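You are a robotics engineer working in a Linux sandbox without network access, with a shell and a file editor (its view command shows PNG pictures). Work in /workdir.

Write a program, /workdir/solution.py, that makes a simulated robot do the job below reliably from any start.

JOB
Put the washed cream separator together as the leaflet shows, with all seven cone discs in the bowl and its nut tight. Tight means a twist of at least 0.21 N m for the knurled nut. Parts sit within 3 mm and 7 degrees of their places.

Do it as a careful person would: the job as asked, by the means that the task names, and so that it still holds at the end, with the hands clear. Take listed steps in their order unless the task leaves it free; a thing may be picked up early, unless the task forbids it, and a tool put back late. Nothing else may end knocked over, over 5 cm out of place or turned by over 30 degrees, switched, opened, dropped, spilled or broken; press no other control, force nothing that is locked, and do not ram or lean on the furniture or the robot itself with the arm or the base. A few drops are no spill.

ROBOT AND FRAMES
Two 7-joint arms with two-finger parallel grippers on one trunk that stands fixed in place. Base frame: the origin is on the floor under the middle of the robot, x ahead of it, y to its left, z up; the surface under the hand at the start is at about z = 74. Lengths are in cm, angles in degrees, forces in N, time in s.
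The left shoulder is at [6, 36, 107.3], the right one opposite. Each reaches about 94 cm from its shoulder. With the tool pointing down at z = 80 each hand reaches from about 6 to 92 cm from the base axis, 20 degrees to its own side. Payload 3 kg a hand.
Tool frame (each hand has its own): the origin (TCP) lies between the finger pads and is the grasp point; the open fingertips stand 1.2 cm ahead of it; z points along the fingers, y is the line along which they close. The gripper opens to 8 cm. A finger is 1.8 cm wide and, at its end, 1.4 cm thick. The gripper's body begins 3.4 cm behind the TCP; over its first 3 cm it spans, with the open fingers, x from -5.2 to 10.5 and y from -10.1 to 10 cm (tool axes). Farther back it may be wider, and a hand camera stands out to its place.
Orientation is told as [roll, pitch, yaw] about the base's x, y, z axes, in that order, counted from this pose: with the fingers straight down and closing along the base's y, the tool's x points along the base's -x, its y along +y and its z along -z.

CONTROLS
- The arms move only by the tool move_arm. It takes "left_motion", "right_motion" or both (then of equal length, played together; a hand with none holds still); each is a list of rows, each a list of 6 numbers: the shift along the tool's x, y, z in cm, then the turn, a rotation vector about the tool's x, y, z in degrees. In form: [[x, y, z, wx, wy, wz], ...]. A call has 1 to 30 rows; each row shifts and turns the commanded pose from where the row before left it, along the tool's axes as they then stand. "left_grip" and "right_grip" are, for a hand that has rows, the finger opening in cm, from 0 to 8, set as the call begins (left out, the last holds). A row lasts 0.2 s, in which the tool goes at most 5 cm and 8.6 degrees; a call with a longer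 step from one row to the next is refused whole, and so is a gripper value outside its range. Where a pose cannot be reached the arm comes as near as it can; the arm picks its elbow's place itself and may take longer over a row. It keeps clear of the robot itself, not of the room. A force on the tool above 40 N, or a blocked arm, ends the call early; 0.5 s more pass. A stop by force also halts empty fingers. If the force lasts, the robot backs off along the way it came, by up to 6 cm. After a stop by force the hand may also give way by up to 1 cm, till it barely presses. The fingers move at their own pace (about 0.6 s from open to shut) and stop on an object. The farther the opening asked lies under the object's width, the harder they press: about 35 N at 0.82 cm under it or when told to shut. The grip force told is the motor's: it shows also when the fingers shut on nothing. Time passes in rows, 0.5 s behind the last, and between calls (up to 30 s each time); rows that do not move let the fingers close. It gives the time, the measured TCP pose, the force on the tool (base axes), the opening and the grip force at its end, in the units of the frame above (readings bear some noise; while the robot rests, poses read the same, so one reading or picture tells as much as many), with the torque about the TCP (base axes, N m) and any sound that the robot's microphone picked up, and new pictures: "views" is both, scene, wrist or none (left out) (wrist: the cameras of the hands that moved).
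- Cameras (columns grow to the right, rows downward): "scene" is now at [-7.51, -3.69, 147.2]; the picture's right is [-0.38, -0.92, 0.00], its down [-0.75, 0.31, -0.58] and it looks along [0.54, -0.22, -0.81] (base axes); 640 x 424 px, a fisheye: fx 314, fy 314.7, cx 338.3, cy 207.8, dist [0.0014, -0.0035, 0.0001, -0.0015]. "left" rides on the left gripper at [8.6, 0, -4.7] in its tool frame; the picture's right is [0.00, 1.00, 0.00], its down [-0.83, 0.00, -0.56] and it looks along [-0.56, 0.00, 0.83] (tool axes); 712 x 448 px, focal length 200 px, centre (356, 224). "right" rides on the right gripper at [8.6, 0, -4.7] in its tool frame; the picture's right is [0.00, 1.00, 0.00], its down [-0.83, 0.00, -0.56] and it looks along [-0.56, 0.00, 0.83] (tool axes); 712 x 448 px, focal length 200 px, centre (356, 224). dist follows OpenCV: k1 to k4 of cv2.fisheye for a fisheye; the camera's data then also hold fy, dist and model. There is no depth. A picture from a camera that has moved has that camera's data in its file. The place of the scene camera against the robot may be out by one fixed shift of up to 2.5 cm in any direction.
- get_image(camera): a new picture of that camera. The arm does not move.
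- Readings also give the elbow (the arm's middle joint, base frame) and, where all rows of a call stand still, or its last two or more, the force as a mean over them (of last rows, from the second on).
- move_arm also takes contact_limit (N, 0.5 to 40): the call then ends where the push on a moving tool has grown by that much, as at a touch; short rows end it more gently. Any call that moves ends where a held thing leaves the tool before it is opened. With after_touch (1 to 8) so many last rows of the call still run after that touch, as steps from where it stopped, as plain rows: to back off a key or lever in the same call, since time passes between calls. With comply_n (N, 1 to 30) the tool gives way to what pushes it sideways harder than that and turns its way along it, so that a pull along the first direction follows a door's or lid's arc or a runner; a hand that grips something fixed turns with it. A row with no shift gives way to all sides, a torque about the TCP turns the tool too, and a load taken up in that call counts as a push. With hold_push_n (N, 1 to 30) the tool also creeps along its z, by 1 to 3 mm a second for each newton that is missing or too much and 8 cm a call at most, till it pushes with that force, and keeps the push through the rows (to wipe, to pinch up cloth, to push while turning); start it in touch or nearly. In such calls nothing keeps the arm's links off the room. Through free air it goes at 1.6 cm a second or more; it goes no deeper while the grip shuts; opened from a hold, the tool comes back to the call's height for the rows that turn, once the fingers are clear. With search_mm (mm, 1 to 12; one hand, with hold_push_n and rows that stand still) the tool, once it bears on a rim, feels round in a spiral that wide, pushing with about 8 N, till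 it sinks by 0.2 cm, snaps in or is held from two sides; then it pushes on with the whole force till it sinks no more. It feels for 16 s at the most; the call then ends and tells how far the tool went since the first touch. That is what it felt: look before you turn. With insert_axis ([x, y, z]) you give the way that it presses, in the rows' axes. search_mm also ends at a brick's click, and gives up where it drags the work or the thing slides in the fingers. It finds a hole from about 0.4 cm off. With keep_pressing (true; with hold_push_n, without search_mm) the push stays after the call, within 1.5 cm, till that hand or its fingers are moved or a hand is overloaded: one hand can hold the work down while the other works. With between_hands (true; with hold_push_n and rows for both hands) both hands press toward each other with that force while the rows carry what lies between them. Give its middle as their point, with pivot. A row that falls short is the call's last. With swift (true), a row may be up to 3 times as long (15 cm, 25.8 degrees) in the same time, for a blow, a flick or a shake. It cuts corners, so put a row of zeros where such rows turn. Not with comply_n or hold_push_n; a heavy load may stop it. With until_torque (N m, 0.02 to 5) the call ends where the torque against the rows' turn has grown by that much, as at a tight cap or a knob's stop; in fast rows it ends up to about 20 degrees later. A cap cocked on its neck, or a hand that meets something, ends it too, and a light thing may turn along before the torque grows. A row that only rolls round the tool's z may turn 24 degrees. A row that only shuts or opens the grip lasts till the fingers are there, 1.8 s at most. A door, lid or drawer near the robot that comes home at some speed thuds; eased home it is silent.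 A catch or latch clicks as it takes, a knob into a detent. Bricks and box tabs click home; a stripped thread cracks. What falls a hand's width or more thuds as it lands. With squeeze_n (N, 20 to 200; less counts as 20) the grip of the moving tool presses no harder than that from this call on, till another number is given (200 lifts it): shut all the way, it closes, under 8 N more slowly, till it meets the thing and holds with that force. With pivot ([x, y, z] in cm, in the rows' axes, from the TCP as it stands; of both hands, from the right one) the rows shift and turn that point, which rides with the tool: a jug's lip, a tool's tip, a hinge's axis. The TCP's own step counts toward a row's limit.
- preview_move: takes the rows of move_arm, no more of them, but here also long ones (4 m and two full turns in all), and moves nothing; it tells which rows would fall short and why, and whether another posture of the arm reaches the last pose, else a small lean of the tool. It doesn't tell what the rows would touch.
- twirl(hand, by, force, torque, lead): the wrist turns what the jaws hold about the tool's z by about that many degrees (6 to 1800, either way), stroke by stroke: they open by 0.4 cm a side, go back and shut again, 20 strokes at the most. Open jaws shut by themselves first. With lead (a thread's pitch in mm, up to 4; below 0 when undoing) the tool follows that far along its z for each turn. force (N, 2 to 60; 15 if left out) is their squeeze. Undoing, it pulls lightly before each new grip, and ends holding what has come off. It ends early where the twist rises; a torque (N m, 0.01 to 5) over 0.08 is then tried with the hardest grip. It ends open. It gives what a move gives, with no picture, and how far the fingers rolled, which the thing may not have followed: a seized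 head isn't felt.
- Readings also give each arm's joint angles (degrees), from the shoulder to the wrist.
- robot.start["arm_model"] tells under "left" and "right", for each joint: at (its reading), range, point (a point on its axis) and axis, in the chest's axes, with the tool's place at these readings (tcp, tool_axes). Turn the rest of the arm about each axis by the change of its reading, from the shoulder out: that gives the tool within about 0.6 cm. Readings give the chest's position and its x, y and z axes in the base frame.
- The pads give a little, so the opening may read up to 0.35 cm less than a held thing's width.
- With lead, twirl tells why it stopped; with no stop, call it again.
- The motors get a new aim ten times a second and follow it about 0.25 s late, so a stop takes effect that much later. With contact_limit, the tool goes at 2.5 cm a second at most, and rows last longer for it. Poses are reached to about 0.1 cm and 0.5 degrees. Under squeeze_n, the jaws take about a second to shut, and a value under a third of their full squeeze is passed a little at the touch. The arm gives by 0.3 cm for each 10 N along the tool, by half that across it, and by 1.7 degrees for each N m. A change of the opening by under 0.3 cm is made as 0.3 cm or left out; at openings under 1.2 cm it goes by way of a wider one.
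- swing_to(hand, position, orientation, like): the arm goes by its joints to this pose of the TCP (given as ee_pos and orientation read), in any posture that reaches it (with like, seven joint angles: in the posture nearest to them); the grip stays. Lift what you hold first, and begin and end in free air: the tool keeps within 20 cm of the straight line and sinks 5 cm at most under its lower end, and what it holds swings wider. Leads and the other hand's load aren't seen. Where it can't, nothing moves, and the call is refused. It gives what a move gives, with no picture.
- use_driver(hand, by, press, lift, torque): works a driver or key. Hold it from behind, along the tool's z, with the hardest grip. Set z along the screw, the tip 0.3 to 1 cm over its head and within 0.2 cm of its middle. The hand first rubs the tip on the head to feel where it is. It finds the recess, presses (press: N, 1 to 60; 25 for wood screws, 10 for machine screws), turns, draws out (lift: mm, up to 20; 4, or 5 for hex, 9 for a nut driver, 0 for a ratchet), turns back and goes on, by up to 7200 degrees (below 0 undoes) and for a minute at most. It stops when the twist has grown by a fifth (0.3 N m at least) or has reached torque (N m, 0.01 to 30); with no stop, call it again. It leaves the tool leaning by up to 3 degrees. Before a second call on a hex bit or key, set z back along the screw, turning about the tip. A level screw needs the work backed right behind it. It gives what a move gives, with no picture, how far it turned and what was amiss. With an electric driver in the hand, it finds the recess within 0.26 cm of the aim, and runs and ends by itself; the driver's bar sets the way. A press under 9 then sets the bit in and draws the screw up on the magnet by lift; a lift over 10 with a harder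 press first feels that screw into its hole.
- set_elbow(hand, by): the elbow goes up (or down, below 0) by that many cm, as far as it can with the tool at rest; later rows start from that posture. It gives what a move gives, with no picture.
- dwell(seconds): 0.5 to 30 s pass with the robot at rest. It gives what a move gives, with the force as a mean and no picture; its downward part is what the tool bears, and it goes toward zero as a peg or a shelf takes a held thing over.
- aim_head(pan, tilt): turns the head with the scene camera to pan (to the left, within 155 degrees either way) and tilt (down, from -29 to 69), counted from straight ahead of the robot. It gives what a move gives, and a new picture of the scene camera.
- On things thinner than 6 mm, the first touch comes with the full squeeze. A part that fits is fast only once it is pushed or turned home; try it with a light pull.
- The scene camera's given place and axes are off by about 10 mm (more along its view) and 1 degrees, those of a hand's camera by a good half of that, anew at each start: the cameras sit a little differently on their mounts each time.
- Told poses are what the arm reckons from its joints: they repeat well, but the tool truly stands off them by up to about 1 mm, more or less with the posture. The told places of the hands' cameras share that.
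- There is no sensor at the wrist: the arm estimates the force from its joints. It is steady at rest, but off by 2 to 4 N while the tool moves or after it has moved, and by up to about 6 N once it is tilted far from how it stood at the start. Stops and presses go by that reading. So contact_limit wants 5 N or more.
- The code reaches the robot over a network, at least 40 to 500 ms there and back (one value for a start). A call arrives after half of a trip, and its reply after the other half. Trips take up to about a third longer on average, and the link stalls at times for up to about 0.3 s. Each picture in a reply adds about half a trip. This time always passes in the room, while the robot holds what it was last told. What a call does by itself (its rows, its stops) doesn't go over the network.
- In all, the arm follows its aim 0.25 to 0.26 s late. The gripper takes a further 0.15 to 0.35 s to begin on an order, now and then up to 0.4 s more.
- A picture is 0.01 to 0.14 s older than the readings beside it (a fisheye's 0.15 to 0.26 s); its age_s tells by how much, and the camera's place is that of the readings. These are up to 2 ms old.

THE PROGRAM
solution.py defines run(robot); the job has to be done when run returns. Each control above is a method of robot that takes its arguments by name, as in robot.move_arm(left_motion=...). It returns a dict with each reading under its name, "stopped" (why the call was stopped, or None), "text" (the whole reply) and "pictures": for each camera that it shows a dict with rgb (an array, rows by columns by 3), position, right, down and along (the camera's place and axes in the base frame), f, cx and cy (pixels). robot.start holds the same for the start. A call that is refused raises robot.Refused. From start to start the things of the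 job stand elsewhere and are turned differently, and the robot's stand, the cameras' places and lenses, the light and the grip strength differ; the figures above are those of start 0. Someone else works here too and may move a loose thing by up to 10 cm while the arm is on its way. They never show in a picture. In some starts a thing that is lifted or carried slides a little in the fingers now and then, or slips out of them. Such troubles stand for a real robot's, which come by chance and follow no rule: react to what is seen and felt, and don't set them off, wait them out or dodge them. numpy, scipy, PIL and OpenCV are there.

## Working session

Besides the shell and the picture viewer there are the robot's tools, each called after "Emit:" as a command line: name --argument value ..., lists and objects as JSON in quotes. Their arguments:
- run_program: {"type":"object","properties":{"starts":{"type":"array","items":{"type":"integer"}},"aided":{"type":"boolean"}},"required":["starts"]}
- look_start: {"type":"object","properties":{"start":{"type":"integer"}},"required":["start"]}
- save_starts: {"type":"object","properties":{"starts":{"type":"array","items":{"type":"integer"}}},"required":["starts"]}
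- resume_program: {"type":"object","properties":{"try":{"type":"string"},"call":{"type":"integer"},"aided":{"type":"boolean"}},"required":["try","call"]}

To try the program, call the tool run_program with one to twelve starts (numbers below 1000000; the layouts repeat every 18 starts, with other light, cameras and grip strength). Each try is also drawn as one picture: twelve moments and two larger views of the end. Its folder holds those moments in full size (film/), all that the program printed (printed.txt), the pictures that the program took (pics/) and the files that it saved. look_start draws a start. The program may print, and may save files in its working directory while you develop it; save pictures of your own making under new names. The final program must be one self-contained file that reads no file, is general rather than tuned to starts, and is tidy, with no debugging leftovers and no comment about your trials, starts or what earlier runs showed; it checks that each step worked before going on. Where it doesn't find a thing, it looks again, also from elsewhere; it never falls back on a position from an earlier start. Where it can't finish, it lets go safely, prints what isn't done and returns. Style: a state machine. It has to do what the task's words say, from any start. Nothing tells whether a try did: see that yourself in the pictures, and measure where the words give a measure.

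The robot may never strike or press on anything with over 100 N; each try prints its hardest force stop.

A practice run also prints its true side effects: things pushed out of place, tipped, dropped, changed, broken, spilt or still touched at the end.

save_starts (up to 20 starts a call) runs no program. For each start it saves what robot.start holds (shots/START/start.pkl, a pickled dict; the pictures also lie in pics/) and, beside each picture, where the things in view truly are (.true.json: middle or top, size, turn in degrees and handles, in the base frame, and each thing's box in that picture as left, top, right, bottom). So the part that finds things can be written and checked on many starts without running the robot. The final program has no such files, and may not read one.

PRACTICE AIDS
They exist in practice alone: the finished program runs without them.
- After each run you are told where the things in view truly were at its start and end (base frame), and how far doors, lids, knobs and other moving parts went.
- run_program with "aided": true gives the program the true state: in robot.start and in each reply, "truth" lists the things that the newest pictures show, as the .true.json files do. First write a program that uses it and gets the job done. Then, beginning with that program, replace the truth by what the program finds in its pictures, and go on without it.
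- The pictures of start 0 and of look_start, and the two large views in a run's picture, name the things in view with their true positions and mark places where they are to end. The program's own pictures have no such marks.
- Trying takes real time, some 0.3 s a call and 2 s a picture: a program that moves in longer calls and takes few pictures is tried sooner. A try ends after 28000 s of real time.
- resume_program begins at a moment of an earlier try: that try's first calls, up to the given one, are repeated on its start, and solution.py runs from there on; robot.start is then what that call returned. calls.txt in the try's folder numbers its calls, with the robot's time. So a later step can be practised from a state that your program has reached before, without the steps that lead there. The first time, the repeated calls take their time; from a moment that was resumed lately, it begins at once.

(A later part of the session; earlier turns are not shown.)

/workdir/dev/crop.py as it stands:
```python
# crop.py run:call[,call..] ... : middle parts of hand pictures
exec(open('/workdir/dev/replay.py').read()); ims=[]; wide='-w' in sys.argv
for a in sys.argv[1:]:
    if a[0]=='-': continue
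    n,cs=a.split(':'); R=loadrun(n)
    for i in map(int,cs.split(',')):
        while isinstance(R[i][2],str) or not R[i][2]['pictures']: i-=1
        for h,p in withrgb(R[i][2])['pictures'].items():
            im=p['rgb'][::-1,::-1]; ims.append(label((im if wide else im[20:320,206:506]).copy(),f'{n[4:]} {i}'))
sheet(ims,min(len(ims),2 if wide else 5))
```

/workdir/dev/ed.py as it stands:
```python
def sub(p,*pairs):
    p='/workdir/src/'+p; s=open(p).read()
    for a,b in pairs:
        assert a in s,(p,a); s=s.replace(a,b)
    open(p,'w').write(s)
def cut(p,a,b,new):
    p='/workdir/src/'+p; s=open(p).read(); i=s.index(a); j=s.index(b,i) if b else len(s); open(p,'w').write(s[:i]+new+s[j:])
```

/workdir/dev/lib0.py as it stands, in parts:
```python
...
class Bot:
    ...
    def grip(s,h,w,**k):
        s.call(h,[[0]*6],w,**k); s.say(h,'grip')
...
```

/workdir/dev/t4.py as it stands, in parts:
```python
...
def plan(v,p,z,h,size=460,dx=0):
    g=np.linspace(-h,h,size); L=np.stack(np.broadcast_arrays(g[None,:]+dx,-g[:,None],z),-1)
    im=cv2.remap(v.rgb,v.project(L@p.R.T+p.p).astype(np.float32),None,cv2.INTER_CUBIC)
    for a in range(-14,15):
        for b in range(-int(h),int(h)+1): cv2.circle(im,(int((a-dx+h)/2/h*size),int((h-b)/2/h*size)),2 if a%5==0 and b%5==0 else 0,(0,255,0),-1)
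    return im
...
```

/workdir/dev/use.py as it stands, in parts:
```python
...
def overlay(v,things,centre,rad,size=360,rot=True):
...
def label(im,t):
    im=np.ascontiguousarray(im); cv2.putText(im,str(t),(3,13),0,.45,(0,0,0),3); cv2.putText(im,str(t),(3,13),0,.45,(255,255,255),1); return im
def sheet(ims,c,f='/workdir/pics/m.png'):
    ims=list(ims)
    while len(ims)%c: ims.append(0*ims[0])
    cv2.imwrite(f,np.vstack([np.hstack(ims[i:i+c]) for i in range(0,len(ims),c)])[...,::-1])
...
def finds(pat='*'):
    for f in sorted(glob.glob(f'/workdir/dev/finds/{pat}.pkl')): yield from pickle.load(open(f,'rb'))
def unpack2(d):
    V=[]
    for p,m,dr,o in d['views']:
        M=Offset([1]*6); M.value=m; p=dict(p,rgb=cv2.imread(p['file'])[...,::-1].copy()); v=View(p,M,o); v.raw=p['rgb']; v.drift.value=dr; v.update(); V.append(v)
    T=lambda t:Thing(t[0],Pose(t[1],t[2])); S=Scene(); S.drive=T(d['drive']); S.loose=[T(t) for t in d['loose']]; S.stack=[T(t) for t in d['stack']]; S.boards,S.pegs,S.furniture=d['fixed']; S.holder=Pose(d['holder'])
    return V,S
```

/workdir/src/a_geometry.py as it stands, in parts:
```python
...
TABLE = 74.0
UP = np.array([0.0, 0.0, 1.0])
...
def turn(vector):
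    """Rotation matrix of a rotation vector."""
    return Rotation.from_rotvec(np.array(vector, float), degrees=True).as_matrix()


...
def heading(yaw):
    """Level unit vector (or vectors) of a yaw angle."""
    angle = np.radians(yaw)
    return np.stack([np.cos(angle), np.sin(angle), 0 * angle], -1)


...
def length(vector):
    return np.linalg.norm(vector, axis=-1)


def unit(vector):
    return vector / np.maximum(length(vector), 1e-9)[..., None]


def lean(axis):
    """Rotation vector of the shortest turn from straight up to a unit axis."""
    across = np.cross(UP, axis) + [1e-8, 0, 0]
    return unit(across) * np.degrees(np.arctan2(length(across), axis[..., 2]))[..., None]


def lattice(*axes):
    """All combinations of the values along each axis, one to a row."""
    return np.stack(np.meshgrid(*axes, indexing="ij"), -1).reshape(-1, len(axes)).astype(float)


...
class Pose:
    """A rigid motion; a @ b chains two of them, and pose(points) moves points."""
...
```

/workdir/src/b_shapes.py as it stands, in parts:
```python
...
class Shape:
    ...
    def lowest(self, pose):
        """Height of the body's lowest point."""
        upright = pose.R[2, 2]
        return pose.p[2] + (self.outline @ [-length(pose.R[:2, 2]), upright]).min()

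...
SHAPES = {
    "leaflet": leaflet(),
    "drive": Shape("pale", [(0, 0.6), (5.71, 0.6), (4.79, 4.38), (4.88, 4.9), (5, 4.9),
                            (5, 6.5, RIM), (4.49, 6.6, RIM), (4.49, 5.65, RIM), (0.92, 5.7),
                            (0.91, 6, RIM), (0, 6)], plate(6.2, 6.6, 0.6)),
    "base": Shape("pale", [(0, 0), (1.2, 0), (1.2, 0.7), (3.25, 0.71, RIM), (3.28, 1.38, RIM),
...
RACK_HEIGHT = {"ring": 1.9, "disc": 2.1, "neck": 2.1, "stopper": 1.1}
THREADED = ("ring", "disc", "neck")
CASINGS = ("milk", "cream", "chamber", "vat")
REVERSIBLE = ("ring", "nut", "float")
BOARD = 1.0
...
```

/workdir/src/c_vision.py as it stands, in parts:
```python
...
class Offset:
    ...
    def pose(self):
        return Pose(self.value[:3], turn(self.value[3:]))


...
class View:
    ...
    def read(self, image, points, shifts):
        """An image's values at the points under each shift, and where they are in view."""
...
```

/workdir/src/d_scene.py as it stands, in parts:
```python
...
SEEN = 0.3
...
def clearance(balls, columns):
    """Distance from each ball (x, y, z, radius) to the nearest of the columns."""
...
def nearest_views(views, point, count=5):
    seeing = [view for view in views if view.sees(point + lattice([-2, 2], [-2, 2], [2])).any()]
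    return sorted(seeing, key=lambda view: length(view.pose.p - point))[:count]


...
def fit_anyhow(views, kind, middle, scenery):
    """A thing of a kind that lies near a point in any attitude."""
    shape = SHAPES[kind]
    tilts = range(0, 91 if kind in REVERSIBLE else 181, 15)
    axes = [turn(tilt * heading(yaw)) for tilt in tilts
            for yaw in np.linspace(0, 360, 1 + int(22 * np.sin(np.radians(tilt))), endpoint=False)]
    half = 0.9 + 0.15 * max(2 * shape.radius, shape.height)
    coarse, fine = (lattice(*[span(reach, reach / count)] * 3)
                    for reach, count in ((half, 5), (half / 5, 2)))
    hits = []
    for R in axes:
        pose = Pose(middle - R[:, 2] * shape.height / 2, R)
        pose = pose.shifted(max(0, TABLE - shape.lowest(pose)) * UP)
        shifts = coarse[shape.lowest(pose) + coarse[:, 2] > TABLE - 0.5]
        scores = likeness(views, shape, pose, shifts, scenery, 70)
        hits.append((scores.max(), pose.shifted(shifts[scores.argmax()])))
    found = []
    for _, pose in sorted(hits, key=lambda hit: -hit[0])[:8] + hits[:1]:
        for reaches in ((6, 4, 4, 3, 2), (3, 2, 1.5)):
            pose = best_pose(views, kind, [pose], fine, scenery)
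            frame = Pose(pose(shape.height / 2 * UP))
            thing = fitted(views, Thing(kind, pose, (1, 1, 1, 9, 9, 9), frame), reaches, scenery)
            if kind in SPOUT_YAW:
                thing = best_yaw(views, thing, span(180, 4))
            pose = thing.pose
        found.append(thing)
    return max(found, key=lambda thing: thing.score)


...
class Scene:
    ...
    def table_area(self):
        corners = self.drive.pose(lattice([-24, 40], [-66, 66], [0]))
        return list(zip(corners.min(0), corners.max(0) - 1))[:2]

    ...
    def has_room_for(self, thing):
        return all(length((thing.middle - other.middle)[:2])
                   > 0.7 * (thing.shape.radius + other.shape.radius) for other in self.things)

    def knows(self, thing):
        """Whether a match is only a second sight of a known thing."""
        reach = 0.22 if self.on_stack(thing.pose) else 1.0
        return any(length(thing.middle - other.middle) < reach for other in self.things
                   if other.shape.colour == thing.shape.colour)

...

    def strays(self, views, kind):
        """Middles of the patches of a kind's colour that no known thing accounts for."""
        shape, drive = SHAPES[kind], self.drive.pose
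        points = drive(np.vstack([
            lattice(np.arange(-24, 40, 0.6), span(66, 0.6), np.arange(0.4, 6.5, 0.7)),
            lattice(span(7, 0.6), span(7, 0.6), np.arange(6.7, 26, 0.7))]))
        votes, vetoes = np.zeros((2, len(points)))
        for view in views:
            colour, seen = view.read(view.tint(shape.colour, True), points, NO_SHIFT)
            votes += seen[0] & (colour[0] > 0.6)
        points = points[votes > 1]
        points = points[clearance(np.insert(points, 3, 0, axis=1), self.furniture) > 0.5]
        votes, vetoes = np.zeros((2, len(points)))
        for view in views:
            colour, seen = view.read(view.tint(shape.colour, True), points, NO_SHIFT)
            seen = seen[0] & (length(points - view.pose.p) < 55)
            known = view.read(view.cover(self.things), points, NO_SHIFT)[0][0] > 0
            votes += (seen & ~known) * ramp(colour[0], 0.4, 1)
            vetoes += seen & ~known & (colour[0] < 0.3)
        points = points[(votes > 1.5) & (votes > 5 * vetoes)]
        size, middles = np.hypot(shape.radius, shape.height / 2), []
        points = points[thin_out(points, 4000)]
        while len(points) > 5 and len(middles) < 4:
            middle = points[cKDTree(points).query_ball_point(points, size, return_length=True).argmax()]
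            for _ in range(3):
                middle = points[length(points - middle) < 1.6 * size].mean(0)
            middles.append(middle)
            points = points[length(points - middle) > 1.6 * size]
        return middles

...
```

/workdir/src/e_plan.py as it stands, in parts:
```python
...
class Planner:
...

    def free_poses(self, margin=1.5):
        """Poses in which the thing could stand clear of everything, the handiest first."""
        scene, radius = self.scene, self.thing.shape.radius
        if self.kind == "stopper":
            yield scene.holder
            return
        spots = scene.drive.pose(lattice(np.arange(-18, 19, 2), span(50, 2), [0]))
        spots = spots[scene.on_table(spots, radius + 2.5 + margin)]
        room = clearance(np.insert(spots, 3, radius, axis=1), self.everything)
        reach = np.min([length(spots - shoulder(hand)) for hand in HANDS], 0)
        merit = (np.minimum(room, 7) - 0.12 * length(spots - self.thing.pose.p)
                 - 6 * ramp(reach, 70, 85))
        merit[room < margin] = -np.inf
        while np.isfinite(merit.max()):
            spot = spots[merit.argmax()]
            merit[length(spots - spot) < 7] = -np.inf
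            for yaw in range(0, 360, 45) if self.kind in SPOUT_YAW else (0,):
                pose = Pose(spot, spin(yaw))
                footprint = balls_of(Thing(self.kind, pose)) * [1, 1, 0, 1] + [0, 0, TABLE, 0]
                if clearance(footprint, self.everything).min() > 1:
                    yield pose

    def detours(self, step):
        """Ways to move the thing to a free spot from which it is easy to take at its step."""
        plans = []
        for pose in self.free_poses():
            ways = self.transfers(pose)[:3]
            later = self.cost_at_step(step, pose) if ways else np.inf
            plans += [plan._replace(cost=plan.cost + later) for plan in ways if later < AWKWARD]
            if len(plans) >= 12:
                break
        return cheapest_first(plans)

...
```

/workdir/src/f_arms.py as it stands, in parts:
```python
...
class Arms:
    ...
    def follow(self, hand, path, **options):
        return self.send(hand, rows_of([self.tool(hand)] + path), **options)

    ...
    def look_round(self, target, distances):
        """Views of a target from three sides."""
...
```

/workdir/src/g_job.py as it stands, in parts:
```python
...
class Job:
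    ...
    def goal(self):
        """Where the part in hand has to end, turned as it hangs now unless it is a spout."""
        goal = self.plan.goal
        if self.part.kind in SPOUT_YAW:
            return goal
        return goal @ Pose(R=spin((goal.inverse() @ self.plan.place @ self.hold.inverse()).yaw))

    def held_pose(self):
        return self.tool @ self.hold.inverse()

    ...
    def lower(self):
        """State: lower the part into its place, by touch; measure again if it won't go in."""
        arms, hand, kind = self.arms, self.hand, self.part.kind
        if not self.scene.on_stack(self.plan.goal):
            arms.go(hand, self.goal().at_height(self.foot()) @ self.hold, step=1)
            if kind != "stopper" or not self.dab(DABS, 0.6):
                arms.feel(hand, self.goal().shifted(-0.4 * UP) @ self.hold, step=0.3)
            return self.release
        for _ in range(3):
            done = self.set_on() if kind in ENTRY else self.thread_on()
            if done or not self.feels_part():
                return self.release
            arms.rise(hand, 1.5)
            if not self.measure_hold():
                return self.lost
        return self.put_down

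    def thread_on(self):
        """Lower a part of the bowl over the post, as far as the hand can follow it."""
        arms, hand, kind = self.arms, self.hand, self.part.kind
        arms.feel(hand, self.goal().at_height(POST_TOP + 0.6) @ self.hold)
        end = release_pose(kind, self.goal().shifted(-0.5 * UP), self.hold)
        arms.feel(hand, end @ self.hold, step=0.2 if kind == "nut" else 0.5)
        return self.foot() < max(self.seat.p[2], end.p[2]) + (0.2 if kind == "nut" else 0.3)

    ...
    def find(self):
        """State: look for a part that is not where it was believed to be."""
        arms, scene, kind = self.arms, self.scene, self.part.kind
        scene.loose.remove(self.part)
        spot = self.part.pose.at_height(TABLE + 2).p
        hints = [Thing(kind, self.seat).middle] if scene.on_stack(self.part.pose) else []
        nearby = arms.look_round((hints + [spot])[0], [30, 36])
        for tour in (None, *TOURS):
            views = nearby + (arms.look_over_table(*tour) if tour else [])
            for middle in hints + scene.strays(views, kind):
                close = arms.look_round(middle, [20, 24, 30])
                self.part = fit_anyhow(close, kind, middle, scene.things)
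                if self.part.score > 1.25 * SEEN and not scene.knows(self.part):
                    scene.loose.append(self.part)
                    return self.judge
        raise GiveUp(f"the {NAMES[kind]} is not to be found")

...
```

```bash
cd /workdir && python3 dev/crop.py 022_start0:65,68,71,347,350 022_start17:84,87 022_start12:761,764,767; grep -A45 "DROP stopper" runs/022_start0/log.txt | grep -v TOUCH | cut -c1-150
```

```text
  DROP stopper [74.09 20.05 94.08]
  #330 refit_held stopper score 0.01 d [ 0.   -0.02  0.  ] rot [ 0.1  0.  -0. ] 
  >> carry -> lost #331 w 0.00
  >> lost -> find #333 w 3.20
  #350 anyhow stopper 3 at [76.71 23.76 76.26] -> [76.8  23.77 76.03] tilt 110 score 0.43 
  >> find -> judge #351 w 7.98
  >> judge -> choose #351 w 7.98
STEP 5 stopper try 2 #352 t 643 real 836 left across [74.7  20.9  77.35] -125/21 126/70 cost 84.81 ASIDE [74.12 20.1  74.12]
  #355 refit stopper score 0.43 d [-0.04 -0.07  0.02] rot [ 0.8 -0.7 -0.4] 
  #362 refit_held stopper score 0.53 d [ 0.06  0.08 -0.01] rot [-0.1 -0.3 -0.5] 
  foot 1.62 xy [-0.18  0.09]
  >> release -> find #411 w 3.24
  #428 anyhow stopper 3 at [74.66 20.36 77.2 ] -> [75.25 19.44 77.26] tilt 89 score 0.41 
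  >> find -> judge #429 w 8.00
  >> judge -> choose #429 w 8.00
STEP 5 stopper try 3 #430 t 762 real 999 left across [72.93 22.45 77.2 ] -53/14 -90/37 cost 73.60 ASIDE [74.12 20.1  74.27]
  #433 refit stopper score 0.43 d [-0.04  0.08  0.05] rot [0.4 0.3 0.3] 
  #438 refit_held stopper score 0.46 d [-0.04 -0.02  0.02] rot [-0.1  0.3  1. ] 
  foot -0.39 xy [-0.05 -0.04]
  >> release -> find #444 w 3.15
  #461 anyhow stopper 3 at [74.09 19.47 76.68] -> [74.58 17.56 76.86] tilt 92 score 0.38 
  >> find -> judge #462 w 7.98
  >> judge -> choose #462 w 7.98
  GIVEUP there is no way to take the stopper
```

View /workdir/pics/m.png

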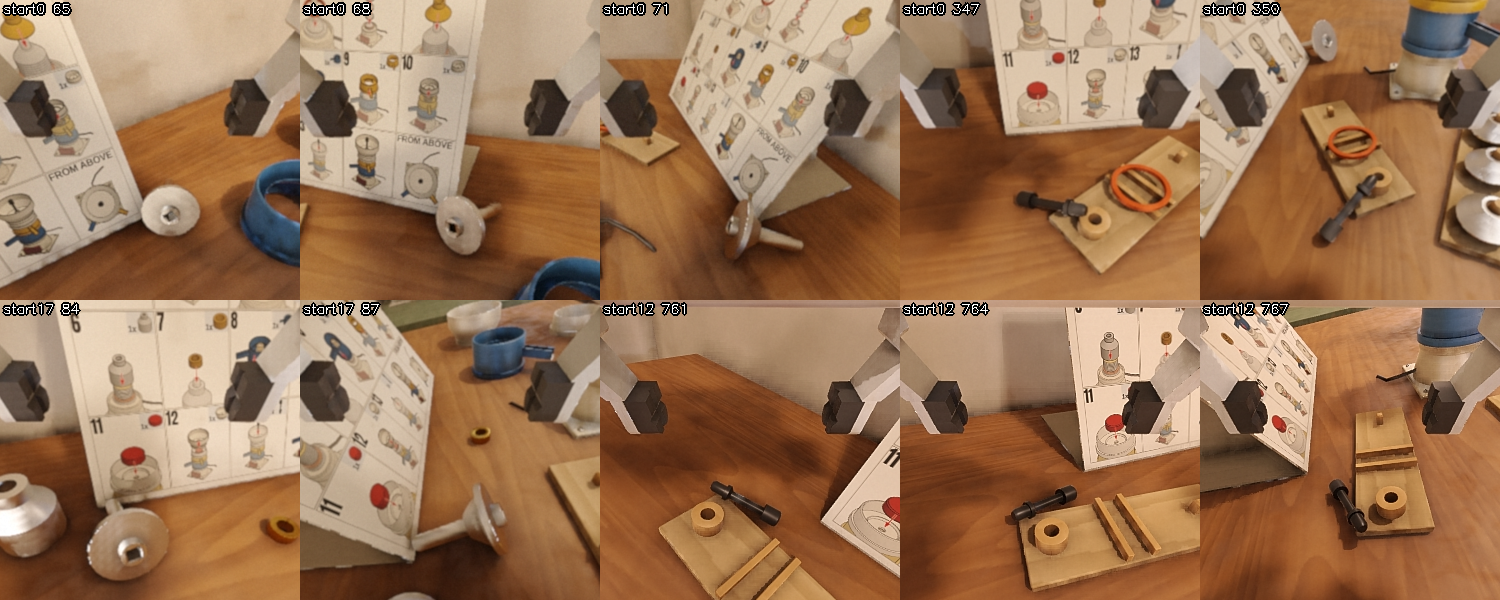

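```bash
cd /workdir && sleep 240; cat /tmp/g1.txt | tail -1 | cut -c1-100; cat > /tmp/b.py <<'E'
exec(open('/workdir/dev/replay.py').read())
ims=[]
for d in finds():
    if d['name']=='strays' and d['truth']:
        p=d['truth'][0][0]; e=[round(float(length(m-p)),1) for m in d['out']]
        if not e or e[0]>3:
            print(d['run'],d['call'],d['kind'],d['truth'],len(d['views']),e)
            if len(d['views'])>5 and (not ims or last!=(d['run'],d['kind'])):
                last=(d['run'],d['kind']); V,S=unpack2(d); W=nearest_views(V,p,6)
                ims+=[label(overlay(v,[],p,9,220),f"{d['run'][4:]} {length(v.pose.p-p):.0f}") for v in (W+W*5)[:6]]
sheet(ims,6)
E
OMP_NUM_THREADS=1 python3 /tmp/b.py
```

```text
022_start0 53 base [(array([ 88.7, -17.5,  76.1]), 108)] 3 [29.3, 4.1, 28.3, 16.3]
022_start1 55 base [(array([38. , -5. , 76.1]), 108)] 3 [24.0, 40.5, 39.7, 22.8]
022_start1 99 base [(array([38. , -5. , 76.1]), 108)] 11 [45.8, 42.0, 40.6, 31.3]
022_start12 104 ring [(array([75.5,  3.4, 76.1]), 0)] 3 [24.3, 0.7, 18.9, 21.0]
022_start15 55 base [(array([ 62.3, -18.9,  76.1]), 108)] 3 [29.2, 21.6, 41.4, 25.6]
022_start15 97 base [(array([ 62.3, -18.9,  76.1]), 108)] 11 [60.7, 46.3, 70.9, 30.5]
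022_start17 78 base [(array([79.1, 11.1, 76.1]), 108)] 3 [3.1, 15.6, 19.4, 28.6]
```

View /workdir/pics/m.png

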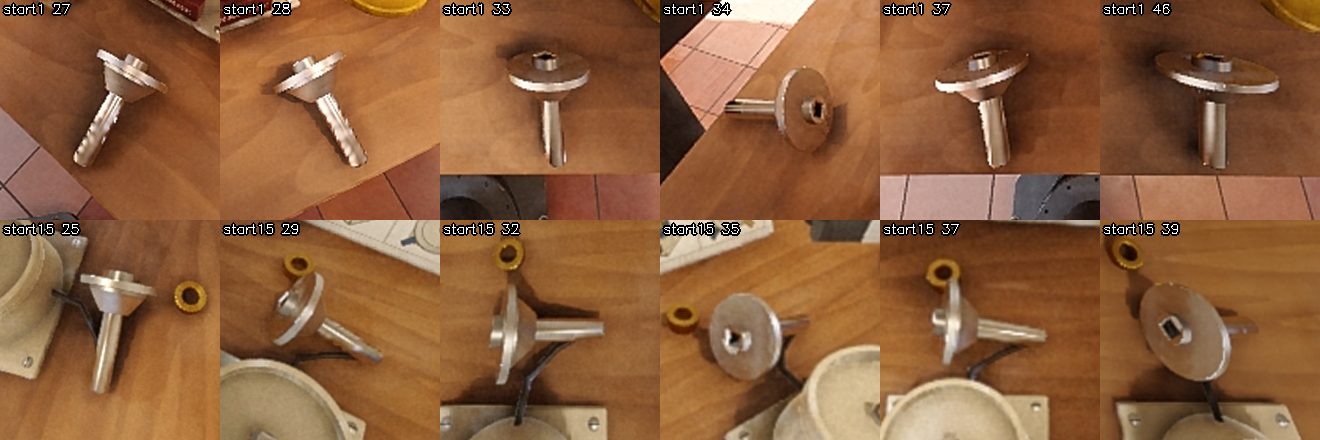

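```bash
cd /workdir && while pgrep -f grab2 >/dev/null; do sleep 5; done; tail -3 /tmp/g1.txt | cut -c1-200; sed -i "s/for d in finds():/for d in finds('022_start10'):/" /tmp/b.py; OMP_NUM_THREADS=1 python3 /tmp/b.py; grep -n -E "DROP|GIVEUP|STEP|judge|press" runs/022_start10/log.txt | sed -n '14,75p' | cut -c1-130
```

```text
MB 331 real 1020 cpu 1013 ['carry -> lost #44 w 0.00', 'lost -> find #46 w 3.50', 'find -> judge #65 w 3.50', 'judge -> choose #65 w 3.50', 'carry -> lost #93 w 2.60', 'lost -> find #95 w 1.30', 'find
022_start10 74
022_start10 208 disc [(array([42.7, 11.3, 75.8]), 180)] 3 [29.8, 21.5, 5.9, 7.9]
022_start10 405 disc [(array([45.9,  6.6, 77.3]), 39)] 3 [17.5, 11.7, 31.6, 24.8]
022_start10 496 disc [(array([45.9,  6.6, 77.3]), 39)] 9 [39.9, 33.9, 20.4, 27.2]
022_start10 665 disc [(array([45.9,  6.6, 77.3]), 39)] 10 [38.7, 27.9, 51.5, 13.3]
022_start10 752 disc [(array([45.9,  6.6, 77.3]), 39)] 10 [22.1, 12.0, 52.7, 42.7]
022_start10 817 disc [(array([45.9,  6.6, 77.3]), 39)] 10 [49.1, 40.0, 15.7, 30.6]
022_start10 1005 disc [(array([46.4,  6.7, 77.3]), 39), (array([36.9, 48.2, 74.8]), 180)] 3 [42.1, 24.7, 53.5, 17.7]
022_start10 1037 disc [(array([46.4,  6.7, 77.3]), 39), (array([37.1, 47.6, 74.8]), 180)] 3 [41.6, 24.7, 53.6, 16.8]
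022_start10 1110 disc [(array([46.4,  6.7, 77.3]), 39), (array([36.5, 46.6, 74.8]), 180)] 3 [24.6, 40.7, 53.5, 18.2]
022_start10 1151 disc [(array([46.4,  6.7, 77.3]), 39), (array([37.1, 46.2, 74.8]), 180)] 3 [40.3, 24.7, 53.5, 18.0]
022_start10 1215 disc [(array([46.4,  6.7, 77.3]), 39), (array([41.2, 41.5, 74.8]), 180)] 3 [35.0, 24.6, 53.5, 18.4]
022_start10 1301 hood [(array([46.8, 49.5, 77. ]), 0)] 3 [16.6, 26.5, 16.8, 36.8]
022_start10 1380 hood [(array([46.8, 49.5, 77. ]), 0)] 11 [16.1, 16.3, 26.1, 38.4]
022_start10 1443 hood [(array([46.8, 49.5, 77. ]), 0)] 11 [16.5, 16.0, 24.4, 34.2]
42:  >> judge -> choose #160 w 7.97
43:STEP 2 disc try 2 #161 t 279 real 373 left across [45.99 14.79 76.11] -45/8 -45/8 cost 3.78 
48:STEP 3 disc try 1 #174 t 304 real 399 left across [46.   21.96 76.12] -38/8 -45/8 cost 4.02 
53:STEP 4 disc try 1 #188 t 330 real 428 right across [38.39 14.8  76.12] 68/0 30/0 cost 2.23 
56:  DROP disc [38.45 14.93 87.49]
89:  >> find -> judge #241 w 6.60
90:  >> judge -> choose #241 w 6.60
91:STEP 4 disc try 2 #242 t 378 real 491 right across [38.41 21.99 76.13] 67/0 30/0 cost 3.22 
96:STEP 5 disc try 1 #255 t 405 real 520 right across [38.43 29.17 76.12] 120/0 30/0 cost 4.70 
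175:  >> find -> judge #354 w 6.65
176:  >> judge -> choose #354 w 6.65
177:STEP 5 disc try 2 #356 t 468 real 607 right across [38.62 29.28 76.12] 52/0 30/0 cost 4.62 
182:STEP 6 disc try 1 #370 t 497 real 643 left across [46.01 29.16 76.11] 15/8 -45/8 cost 4.60 
187:STEP 7 disc try 1 #383 t 519 real 674 left across [45.7   7.13 76.69] -120/14 -105/29 cost 18.23 
190:  DROP disc [45.96  6.74 87.7 ]
225:  >> find -> judge #456 w 7.97
226:  >> judge -> choose #456 w 7.97
227:STEP 7 disc try 2 #457 t 595 real 814 left across [25.69 36.05 78.34] -0/69 -127/64 cost 45.93 
292:  >> find -> judge #543 w 7.97
293:  >> judge -> choose #543 w 7.97
314:STEP 7 disc try 3 #564 t 680 real 1030 left across [42.7  11.12 76.74] 180/32 -25/53 cost 23.19 ASIDE [64.95 39.   76.71]
534:  GIVEUP the cone disc is not to be found
535:STEP 7 disc try 1 #920 t 1052 real 1481 left across [42.49 11.02 76.73] -173/29 -81/54 cost 19.95 ASIDE [36.95 42.99 76.71]
542:  >> find -> judge #951 w 7.95
543:  >> judge -> choose #951 w 7.95
544:STEP 7 disc try 2 #952 t 1137 real 1620 left across [37.41 46.75 75.75] -166/28 -81/54 cost 25.60 ASIDE [36.95 42.99 76.71]
550:  >> find -> judge #983 w 8.00
551:  >> judge -> choose #983 w 8.00
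552:STEP 7 disc try 3 #984 t 1215 real 1746 left across [36.92 47.33 75.83] -179/29 -81/54 cost 27.10 ASIDE [36.95 42.99 76.71]
558:  >> find -> judge #1015 w 8.00
559:  >> judge -> choose #1015 w 8.00
560:STEP 7 disc try 4 #1016 t 1295 real 1875 left across [36.89 48.01 75.77] 174/28 -81/54 cost 27.02 ASIDE [36.95 42.99 76.71]
567:  >> find -> judge #1047 w 7.95
568:  >> judge -> choose #1047 w 7.95
569:STEP 7 disc try 5 #1048 t 1375 real 2003 left across [37.05 47.44 75.8 ] -180/28 -81/54 cost 27.08 ASIDE [36.95 42.99 76.71]
576:  >> find -> judge #1088 w 8.00
577:  >> judge -> choose #1088 w 8.00
578:STEP 7 disc try 6 #1089 t 1469 real 2163 left across [37.22 46.38 75.81] -164/28 -81/54 cost 25.31 ASIDE [36.95 42.99 76.71]
585:  >> find -> judge #1129 w 8.00
586:  >> judge -> choose #1129 w 8.00
587:STEP 7 disc try 7 #1130 t 1562 real 2324 left across [36.54 46.36 75.75] -159/28 -81/54 cost 23.69 ASIDE [36.95 42.99 76.71]
593:  >> find -> judge #1161 w 8.00
594:  >> judge -> choose #1161 w 8.00
595:STEP 7 disc try 8 #1162 t 1640 real 2457 left across [37.1  46.04 75.8 ] -157/28 -81/54 cost 24.43 ASIDE [36.95 42.99 76.71]
602:  >> find -> judge #1193 w 7.97
603:  >> judge -> choose #1193 w 7.97
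604:STEP 7 disc try 9 #1194 t 1719 real 2594 left across [36.78 46.97 75.79] -30/49 -21/39 cost 38.19 ASIDE [36.95 42.99 76.71]
611:  >> find -> judge #1225 w 8.00
612:  >> judge -> choose #1225 w 8.00
613:STEP 7 disc try 10 #1227 t 1826 real 2730 right across [41.22 41.3  75.84] -142/49 27/34 cost 59.47 ASIDE [36.95 42.99 76.71]
616:STEP 7 disc try 11 #1230 t 1836 real 2815 right across [41.22 41.3  75.84] -142/49 27/34 cost 59.47 ASIDE [36.95 42.99 76.71]
619:STEP 7 disc try 12 #1232 t 1867 real 2891 right across [41.22 41.3  75.84] -142/49 27/34 cost 59.47 ASIDE [36.95 42.99 76.71]
622:  GIVEUP the cone disc would not go into its place
623:STEP 7 neck try 1 #1235 t 1899 real 2968 right across [38.38  7.63 76.13] 45/0 30/0 cost 1.96 
626:  DROP neck [38.32  7.75 87.53]
631:  >> find -> judge #1266 w 6.62
632:  >> judge -> choose #1266 w 6.62
633:STEP 7 neck try 2 #1268 t 1985 real 3028 right across [38.19  7.51 75.99] 7/1 30/0 cost 3.34 
638:STEP 8 hood try 1 #1282 t 2009 real 3064 left across [50.34 38.6  73.98] 0/8 -45/8 cost 1.82 
641:  DROP hood [50.46 38.51 94.  ]
794:  GIVEUP the bowl hood is not to be found
795:STEP 8 milk try 1 #1589 t 2340 real 3483 right channel [ 65.32 -24.87  74.01] 110/8 -45/8 cost 3.43 
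```

View /workdir/pics/m.png

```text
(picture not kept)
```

```bash
cd /workdir && cat > /tmp/e.py <<'E'
exec(open('/workdir/dev/ed.py').read())
sub('b_shapes.py',('''THREADED = (''','''FALLEN_TILTS = {"base": (108,), "disc": (39, 180), "neck": (39, 135), "hood": (90, 180),
                "stopper": (90,)}
THREADED = ('''))
sub('a_geometry.py',('''def lattice(''','''def tilted(tilts):
    """Rotation matrices that lean by each of the tilts, to all sides."""
    return [turn(tilt * heading(yaw)) for tilt in tilts
            for yaw in np.linspace(0, 360, 1 + int(22 * np.sin(np.radians(tilt))), endpoint=False)]


def lattice('''))
sub('d_scene.py',('''    tilts = range(0, 91 if kind in REVERSIBLE else 181, 15)
    axes = [turn(tilt * heading(yaw)) for tilt in tilts
            for yaw in np.linspace(0, 360, 1 + int(22 * np.sin(np.radians(tilt))), endpoint=False)]
''',''),("    for R in axes:\n","    for R in tilted(range(0, 91 if kind in REVERSIBLE else 181, 15)):\n"),
('''    def strays(self''','''    def sightings(self, views, kind, area):
        """Points at which a lost part may be: by its outline at rest, then by its colour."""
        shape = SHAPES[kind]
        rests = [Pose((TABLE + height - shape.lowest(Pose(R=R))) * UP, R) for height in (0, BOARD)
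                 for R in tilted((0, *FALLEN_TILTS.get(kind, ())))]
        rests += [Pose((TABLE + RACK_HEIGHT[kind]) * UP)] if kind in RACK_HEIGHT else []
        matches = [thing for thing in search(views, kind, rests, area, 14)
                   if thing.score > 0.2 and self.has_room_for(thing)
                   and clearance(np.append(thing.middle, 0), self.furniture) > 0]
        yield from (thing.middle for thing in matches[:2])
        yield from self.strays(views, kind)

    def strays(self'''),("len(middles) < 4","len(middles) < 2"))
sub('g_job.py',('''            for middle in hints + scene.strays(views, kind):
                close = arms.look_round(middle, [20, 24, 30])
                self.part = fit_anyhow(close, kind, middle, scene.things)
                if self.part.score > 1.25 * SEEN and not scene.knows(self.part):
''','''            area = scene.table_area() if tour else [(x - 18, x + 18) for x in spot[:2]]
            for middle in itertools.chain(hints, scene.sightings(views, kind, area)):
                close = nearest_views(arms.look_round(middle, [20, 24, 30]) + views, middle, 3)
                self.part = fit_anyhow(close, kind, middle, scene.things)
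                if len(close) > 1 and self.part.score > 1.25 * SEEN and not scene.knows(self.part):
'''),
('''step=0.3)
            return self.release
''','''step=0.3)
            if self.plan.goal.tilt > 50:
                self.tip_over()
            return self.release
'''),
('''    def thread_on(self):''','''    def tip_over(self):
        """Press the part's edge on the table and swing it over that edge, between the pads."""
        tool, pose = self.tool, self.held_pose()
        edge = pose(-self.part.shape.radius * unit(pose.R[2] * [1, 1, 0]))
        axis = -np.sign(tool.R[:, 1] @ lean(pose.R[:, 2])) * tool.R[:, 1]
        ahead, path = self.plan.grip.depth * UP, []
        for angle in np.linspace(0, pose.tilt - 42, 25):
            pinch = edge + turn(angle * axis) @ (tool(ahead) - edge) - 0.18 * UP
            path.append(Pose(pinch, turn(-angle / 3 * axis) @ tool.R) @ Pose(-ahead))
        self.arms.follow(self.hand, path, contact_limit=22)

    def thread_on(self):'''))
cut('e_plan.py','    def free_poses(self','        spots = scene.drive','''    def stands(self):
        """Where the thing can be put by: the stopper in its holder, the others on the table."""
        return [self.scene.holder] if self.kind == "stopper" else self.free_poses(margin=1.5)

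    def free_poses(self, margin):
        """Poses in which the thing would be clear of everything, the handiest first."""
        scene, radius = self.scene, self.thing.shape.radius
''')
sub('e_plan.py',("in self.free_poses():","in self.stands():"))
E
python3 /tmp/e.py; ./build.sh; cat > /tmp/b.py <<'E'
exec(open('/workdir/dev/replay.py').read())
for d in finds(sys.argv[1]):
    if d['name']=='strays' and d['truth'] and d['kind'] in('base','disc','hood','ring') and d['call'] not in(752,817,1037,1110,1151,1443):
        V,S=unpack2(d); p=d['truth'][0][0]; t0=time.time(); found=[]; _s=search
        def search(*a): r=_s(*a); found[:]=r; return r
        M=list(S.sightings(V,d['kind'],S.table_area() if len(V)>5 else [(x-21,x+15) for x in p[:2]])); search=_s
        E=lambda m:round(float(min(length(m-q) for q,_ in d['truth'])),1)
        print(d['run'][4:],d['call'],d['kind'],d['truth'][0][1],len(V),[E(m) for m in M],[(E(t.middle),round(float(t.score),2)) for t in found if S.has_room_for(t)][:4],'%.0fs'%(time.time()-t0),flush=True)
E
export OMP_NUM_THREADS=1; python3 /tmp/b.py '022_start10' > /tmp/g1.txt & python3 /tmp/b.py '022_start[01]'; python3 /tmp/b.py '022_start1[257]'; wait; cat /tmp/g1.txt
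```

```text
start0 53 base 108 3 [0.2, 2.4, 29.3, 4.1] [(0.2, 0.69), (2.4, 0.35), (11.3, 0.29), (2.2, 0.28)] 3s
start1 55 base 108 3 [0.0, 24.0, 40.5] [(0.0, 0.46), (18.1, 0.16), (20.1, 0.15), (10.1, 0.15)] 4s
start1 99 base 108 11 [0.2, 54.3, 45.8, 42.0] [(0.2, 0.43), (48.5, 0.34), (49.3, 0.28), (54.3, 0.26)] 29s
start12 53 base 5 3 [0.1, 23.2, 2.0, 22.2] [(0.1, 0.45), (16.4, 0.33), (23.2, 0.3), (15.1, 0.3)] 4s
start12 104 ring 0 3 [0.1, 2.1, 24.3, 0.7] [(0.1, 0.67), (2.1, 0.32)] 0s
start12 161 disc 0 3 [0.1, 2.2, 1.3, 32.8] [(0.1, 0.59), (2.2, 0.42)] 2s
start12 219 disc 40 3 [0.2, 23.1, 1.1, 32.4] [(0.2, 0.58), (23.1, 0.26), (24.9, 0.2)] 3s
start12 290 disc 0 3 [0.1, 2.2, 0.9, 33.4] [(0.1, 0.56), (2.2, 0.37), (25.5, 0.29), (32.4, 0.25)] 3s
start12 392 hood 0 3 [0.1, 0.2, 38.5] [(0.1, 0.61), (23.7, 0.14), (26.1, 0.13), (2.3, 0.09)] 2s
start12 422 hood 0 3 [0.1, 23.9, 0.1, 31.9] [(0.1, 0.62), (23.9, 0.21), (21.1, 0.17), (18.4, 0.13)] 2s
start15 55 base 108 3 [0.1, 17.1, 29.2, 21.6] [(0.1, 0.5), (18.8, 0.36), (18.9, 0.26), (17.6, 0.25)] 3s
start15 97 base 108 11 [0.1, 48.0, 60.7, 46.3] [(0.1, 0.46), (31.9, 0.27), (18.0, 0.27), (48.0, 0.26)] 34s
start17 78 base 108 3 [0.1, 32.0, 3.1, 15.6] [(0.1, 0.61), (9.7, 0.32), (32.0, 0.32), (1.9, 0.28)] 4s
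start10 55 base 0 3 [0.1, 17.1, 2.3, 31.0] [(0.1, 0.59), (22.9, 0.35), (28.0, 0.33), (21.6, 0.32)] 3s
start10 103 ring 13 3 [0.4, 1.9, 0.5, 18.1] [(0.4, 0.59), (1.9, 0.33)] 0s
start10 150 disc 39 3 [0.2, 11.4, 2.1, 31.9] [(0.2, 0.49), (11.4, 0.29)] 3s
start10 208 disc 180 3 [0.1, 17.2, 29.8, 21.5] [(0.1, 0.58), (17.2, 0.34), (12.3, 0.31), (10.4, 0.27)] 3s
start10 405 disc 39 3 [0.3, 2.5, 17.5, 11.7] [(0.3, 0.46), (2.5, 0.28), (27.7, 0.26), (32.6, 0.23)] 3s
start10 496 disc 39 9 [0.2, 81.3, 39.9, 33.9] [(0.2, 0.49), (81.3, 0.48), (79.1, 0.46), (81.2, 0.46)] 16s
start10 665 disc 39 10 [81.7, 88.7, 38.7, 27.9] [(81.7, 0.49), (88.7, 0.49), (79.3, 0.48), (84.1, 0.47)] 18s
start10 1005 disc 39 3 [2.4, 0.2, 1.8, 18.7] [(2.4, 0.46), (0.2, 0.46), (8.5, 0.37), (8.9, 0.36)] 2s
start10 1215 disc 39 3 [0.2, 2.4, 1.6, 12.9] [(0.2, 0.47), (2.4, 0.47), (8.9, 0.36), (4.3, 0.34)] 2s
start10 1301 hood 0 3 [0.3, 16.6, 26.5] [(0.3, 0.61), (25.6, 0.31), (22.8, 0.27), (22.4, 0.21)] 5s
start10 1380 hood 0 11 [0.3, 57.6, 16.1, 16.3] [(0.3, 0.61), (84.5, 0.24), (82.3, 0.21), (57.6, 0.21)] 35s
```

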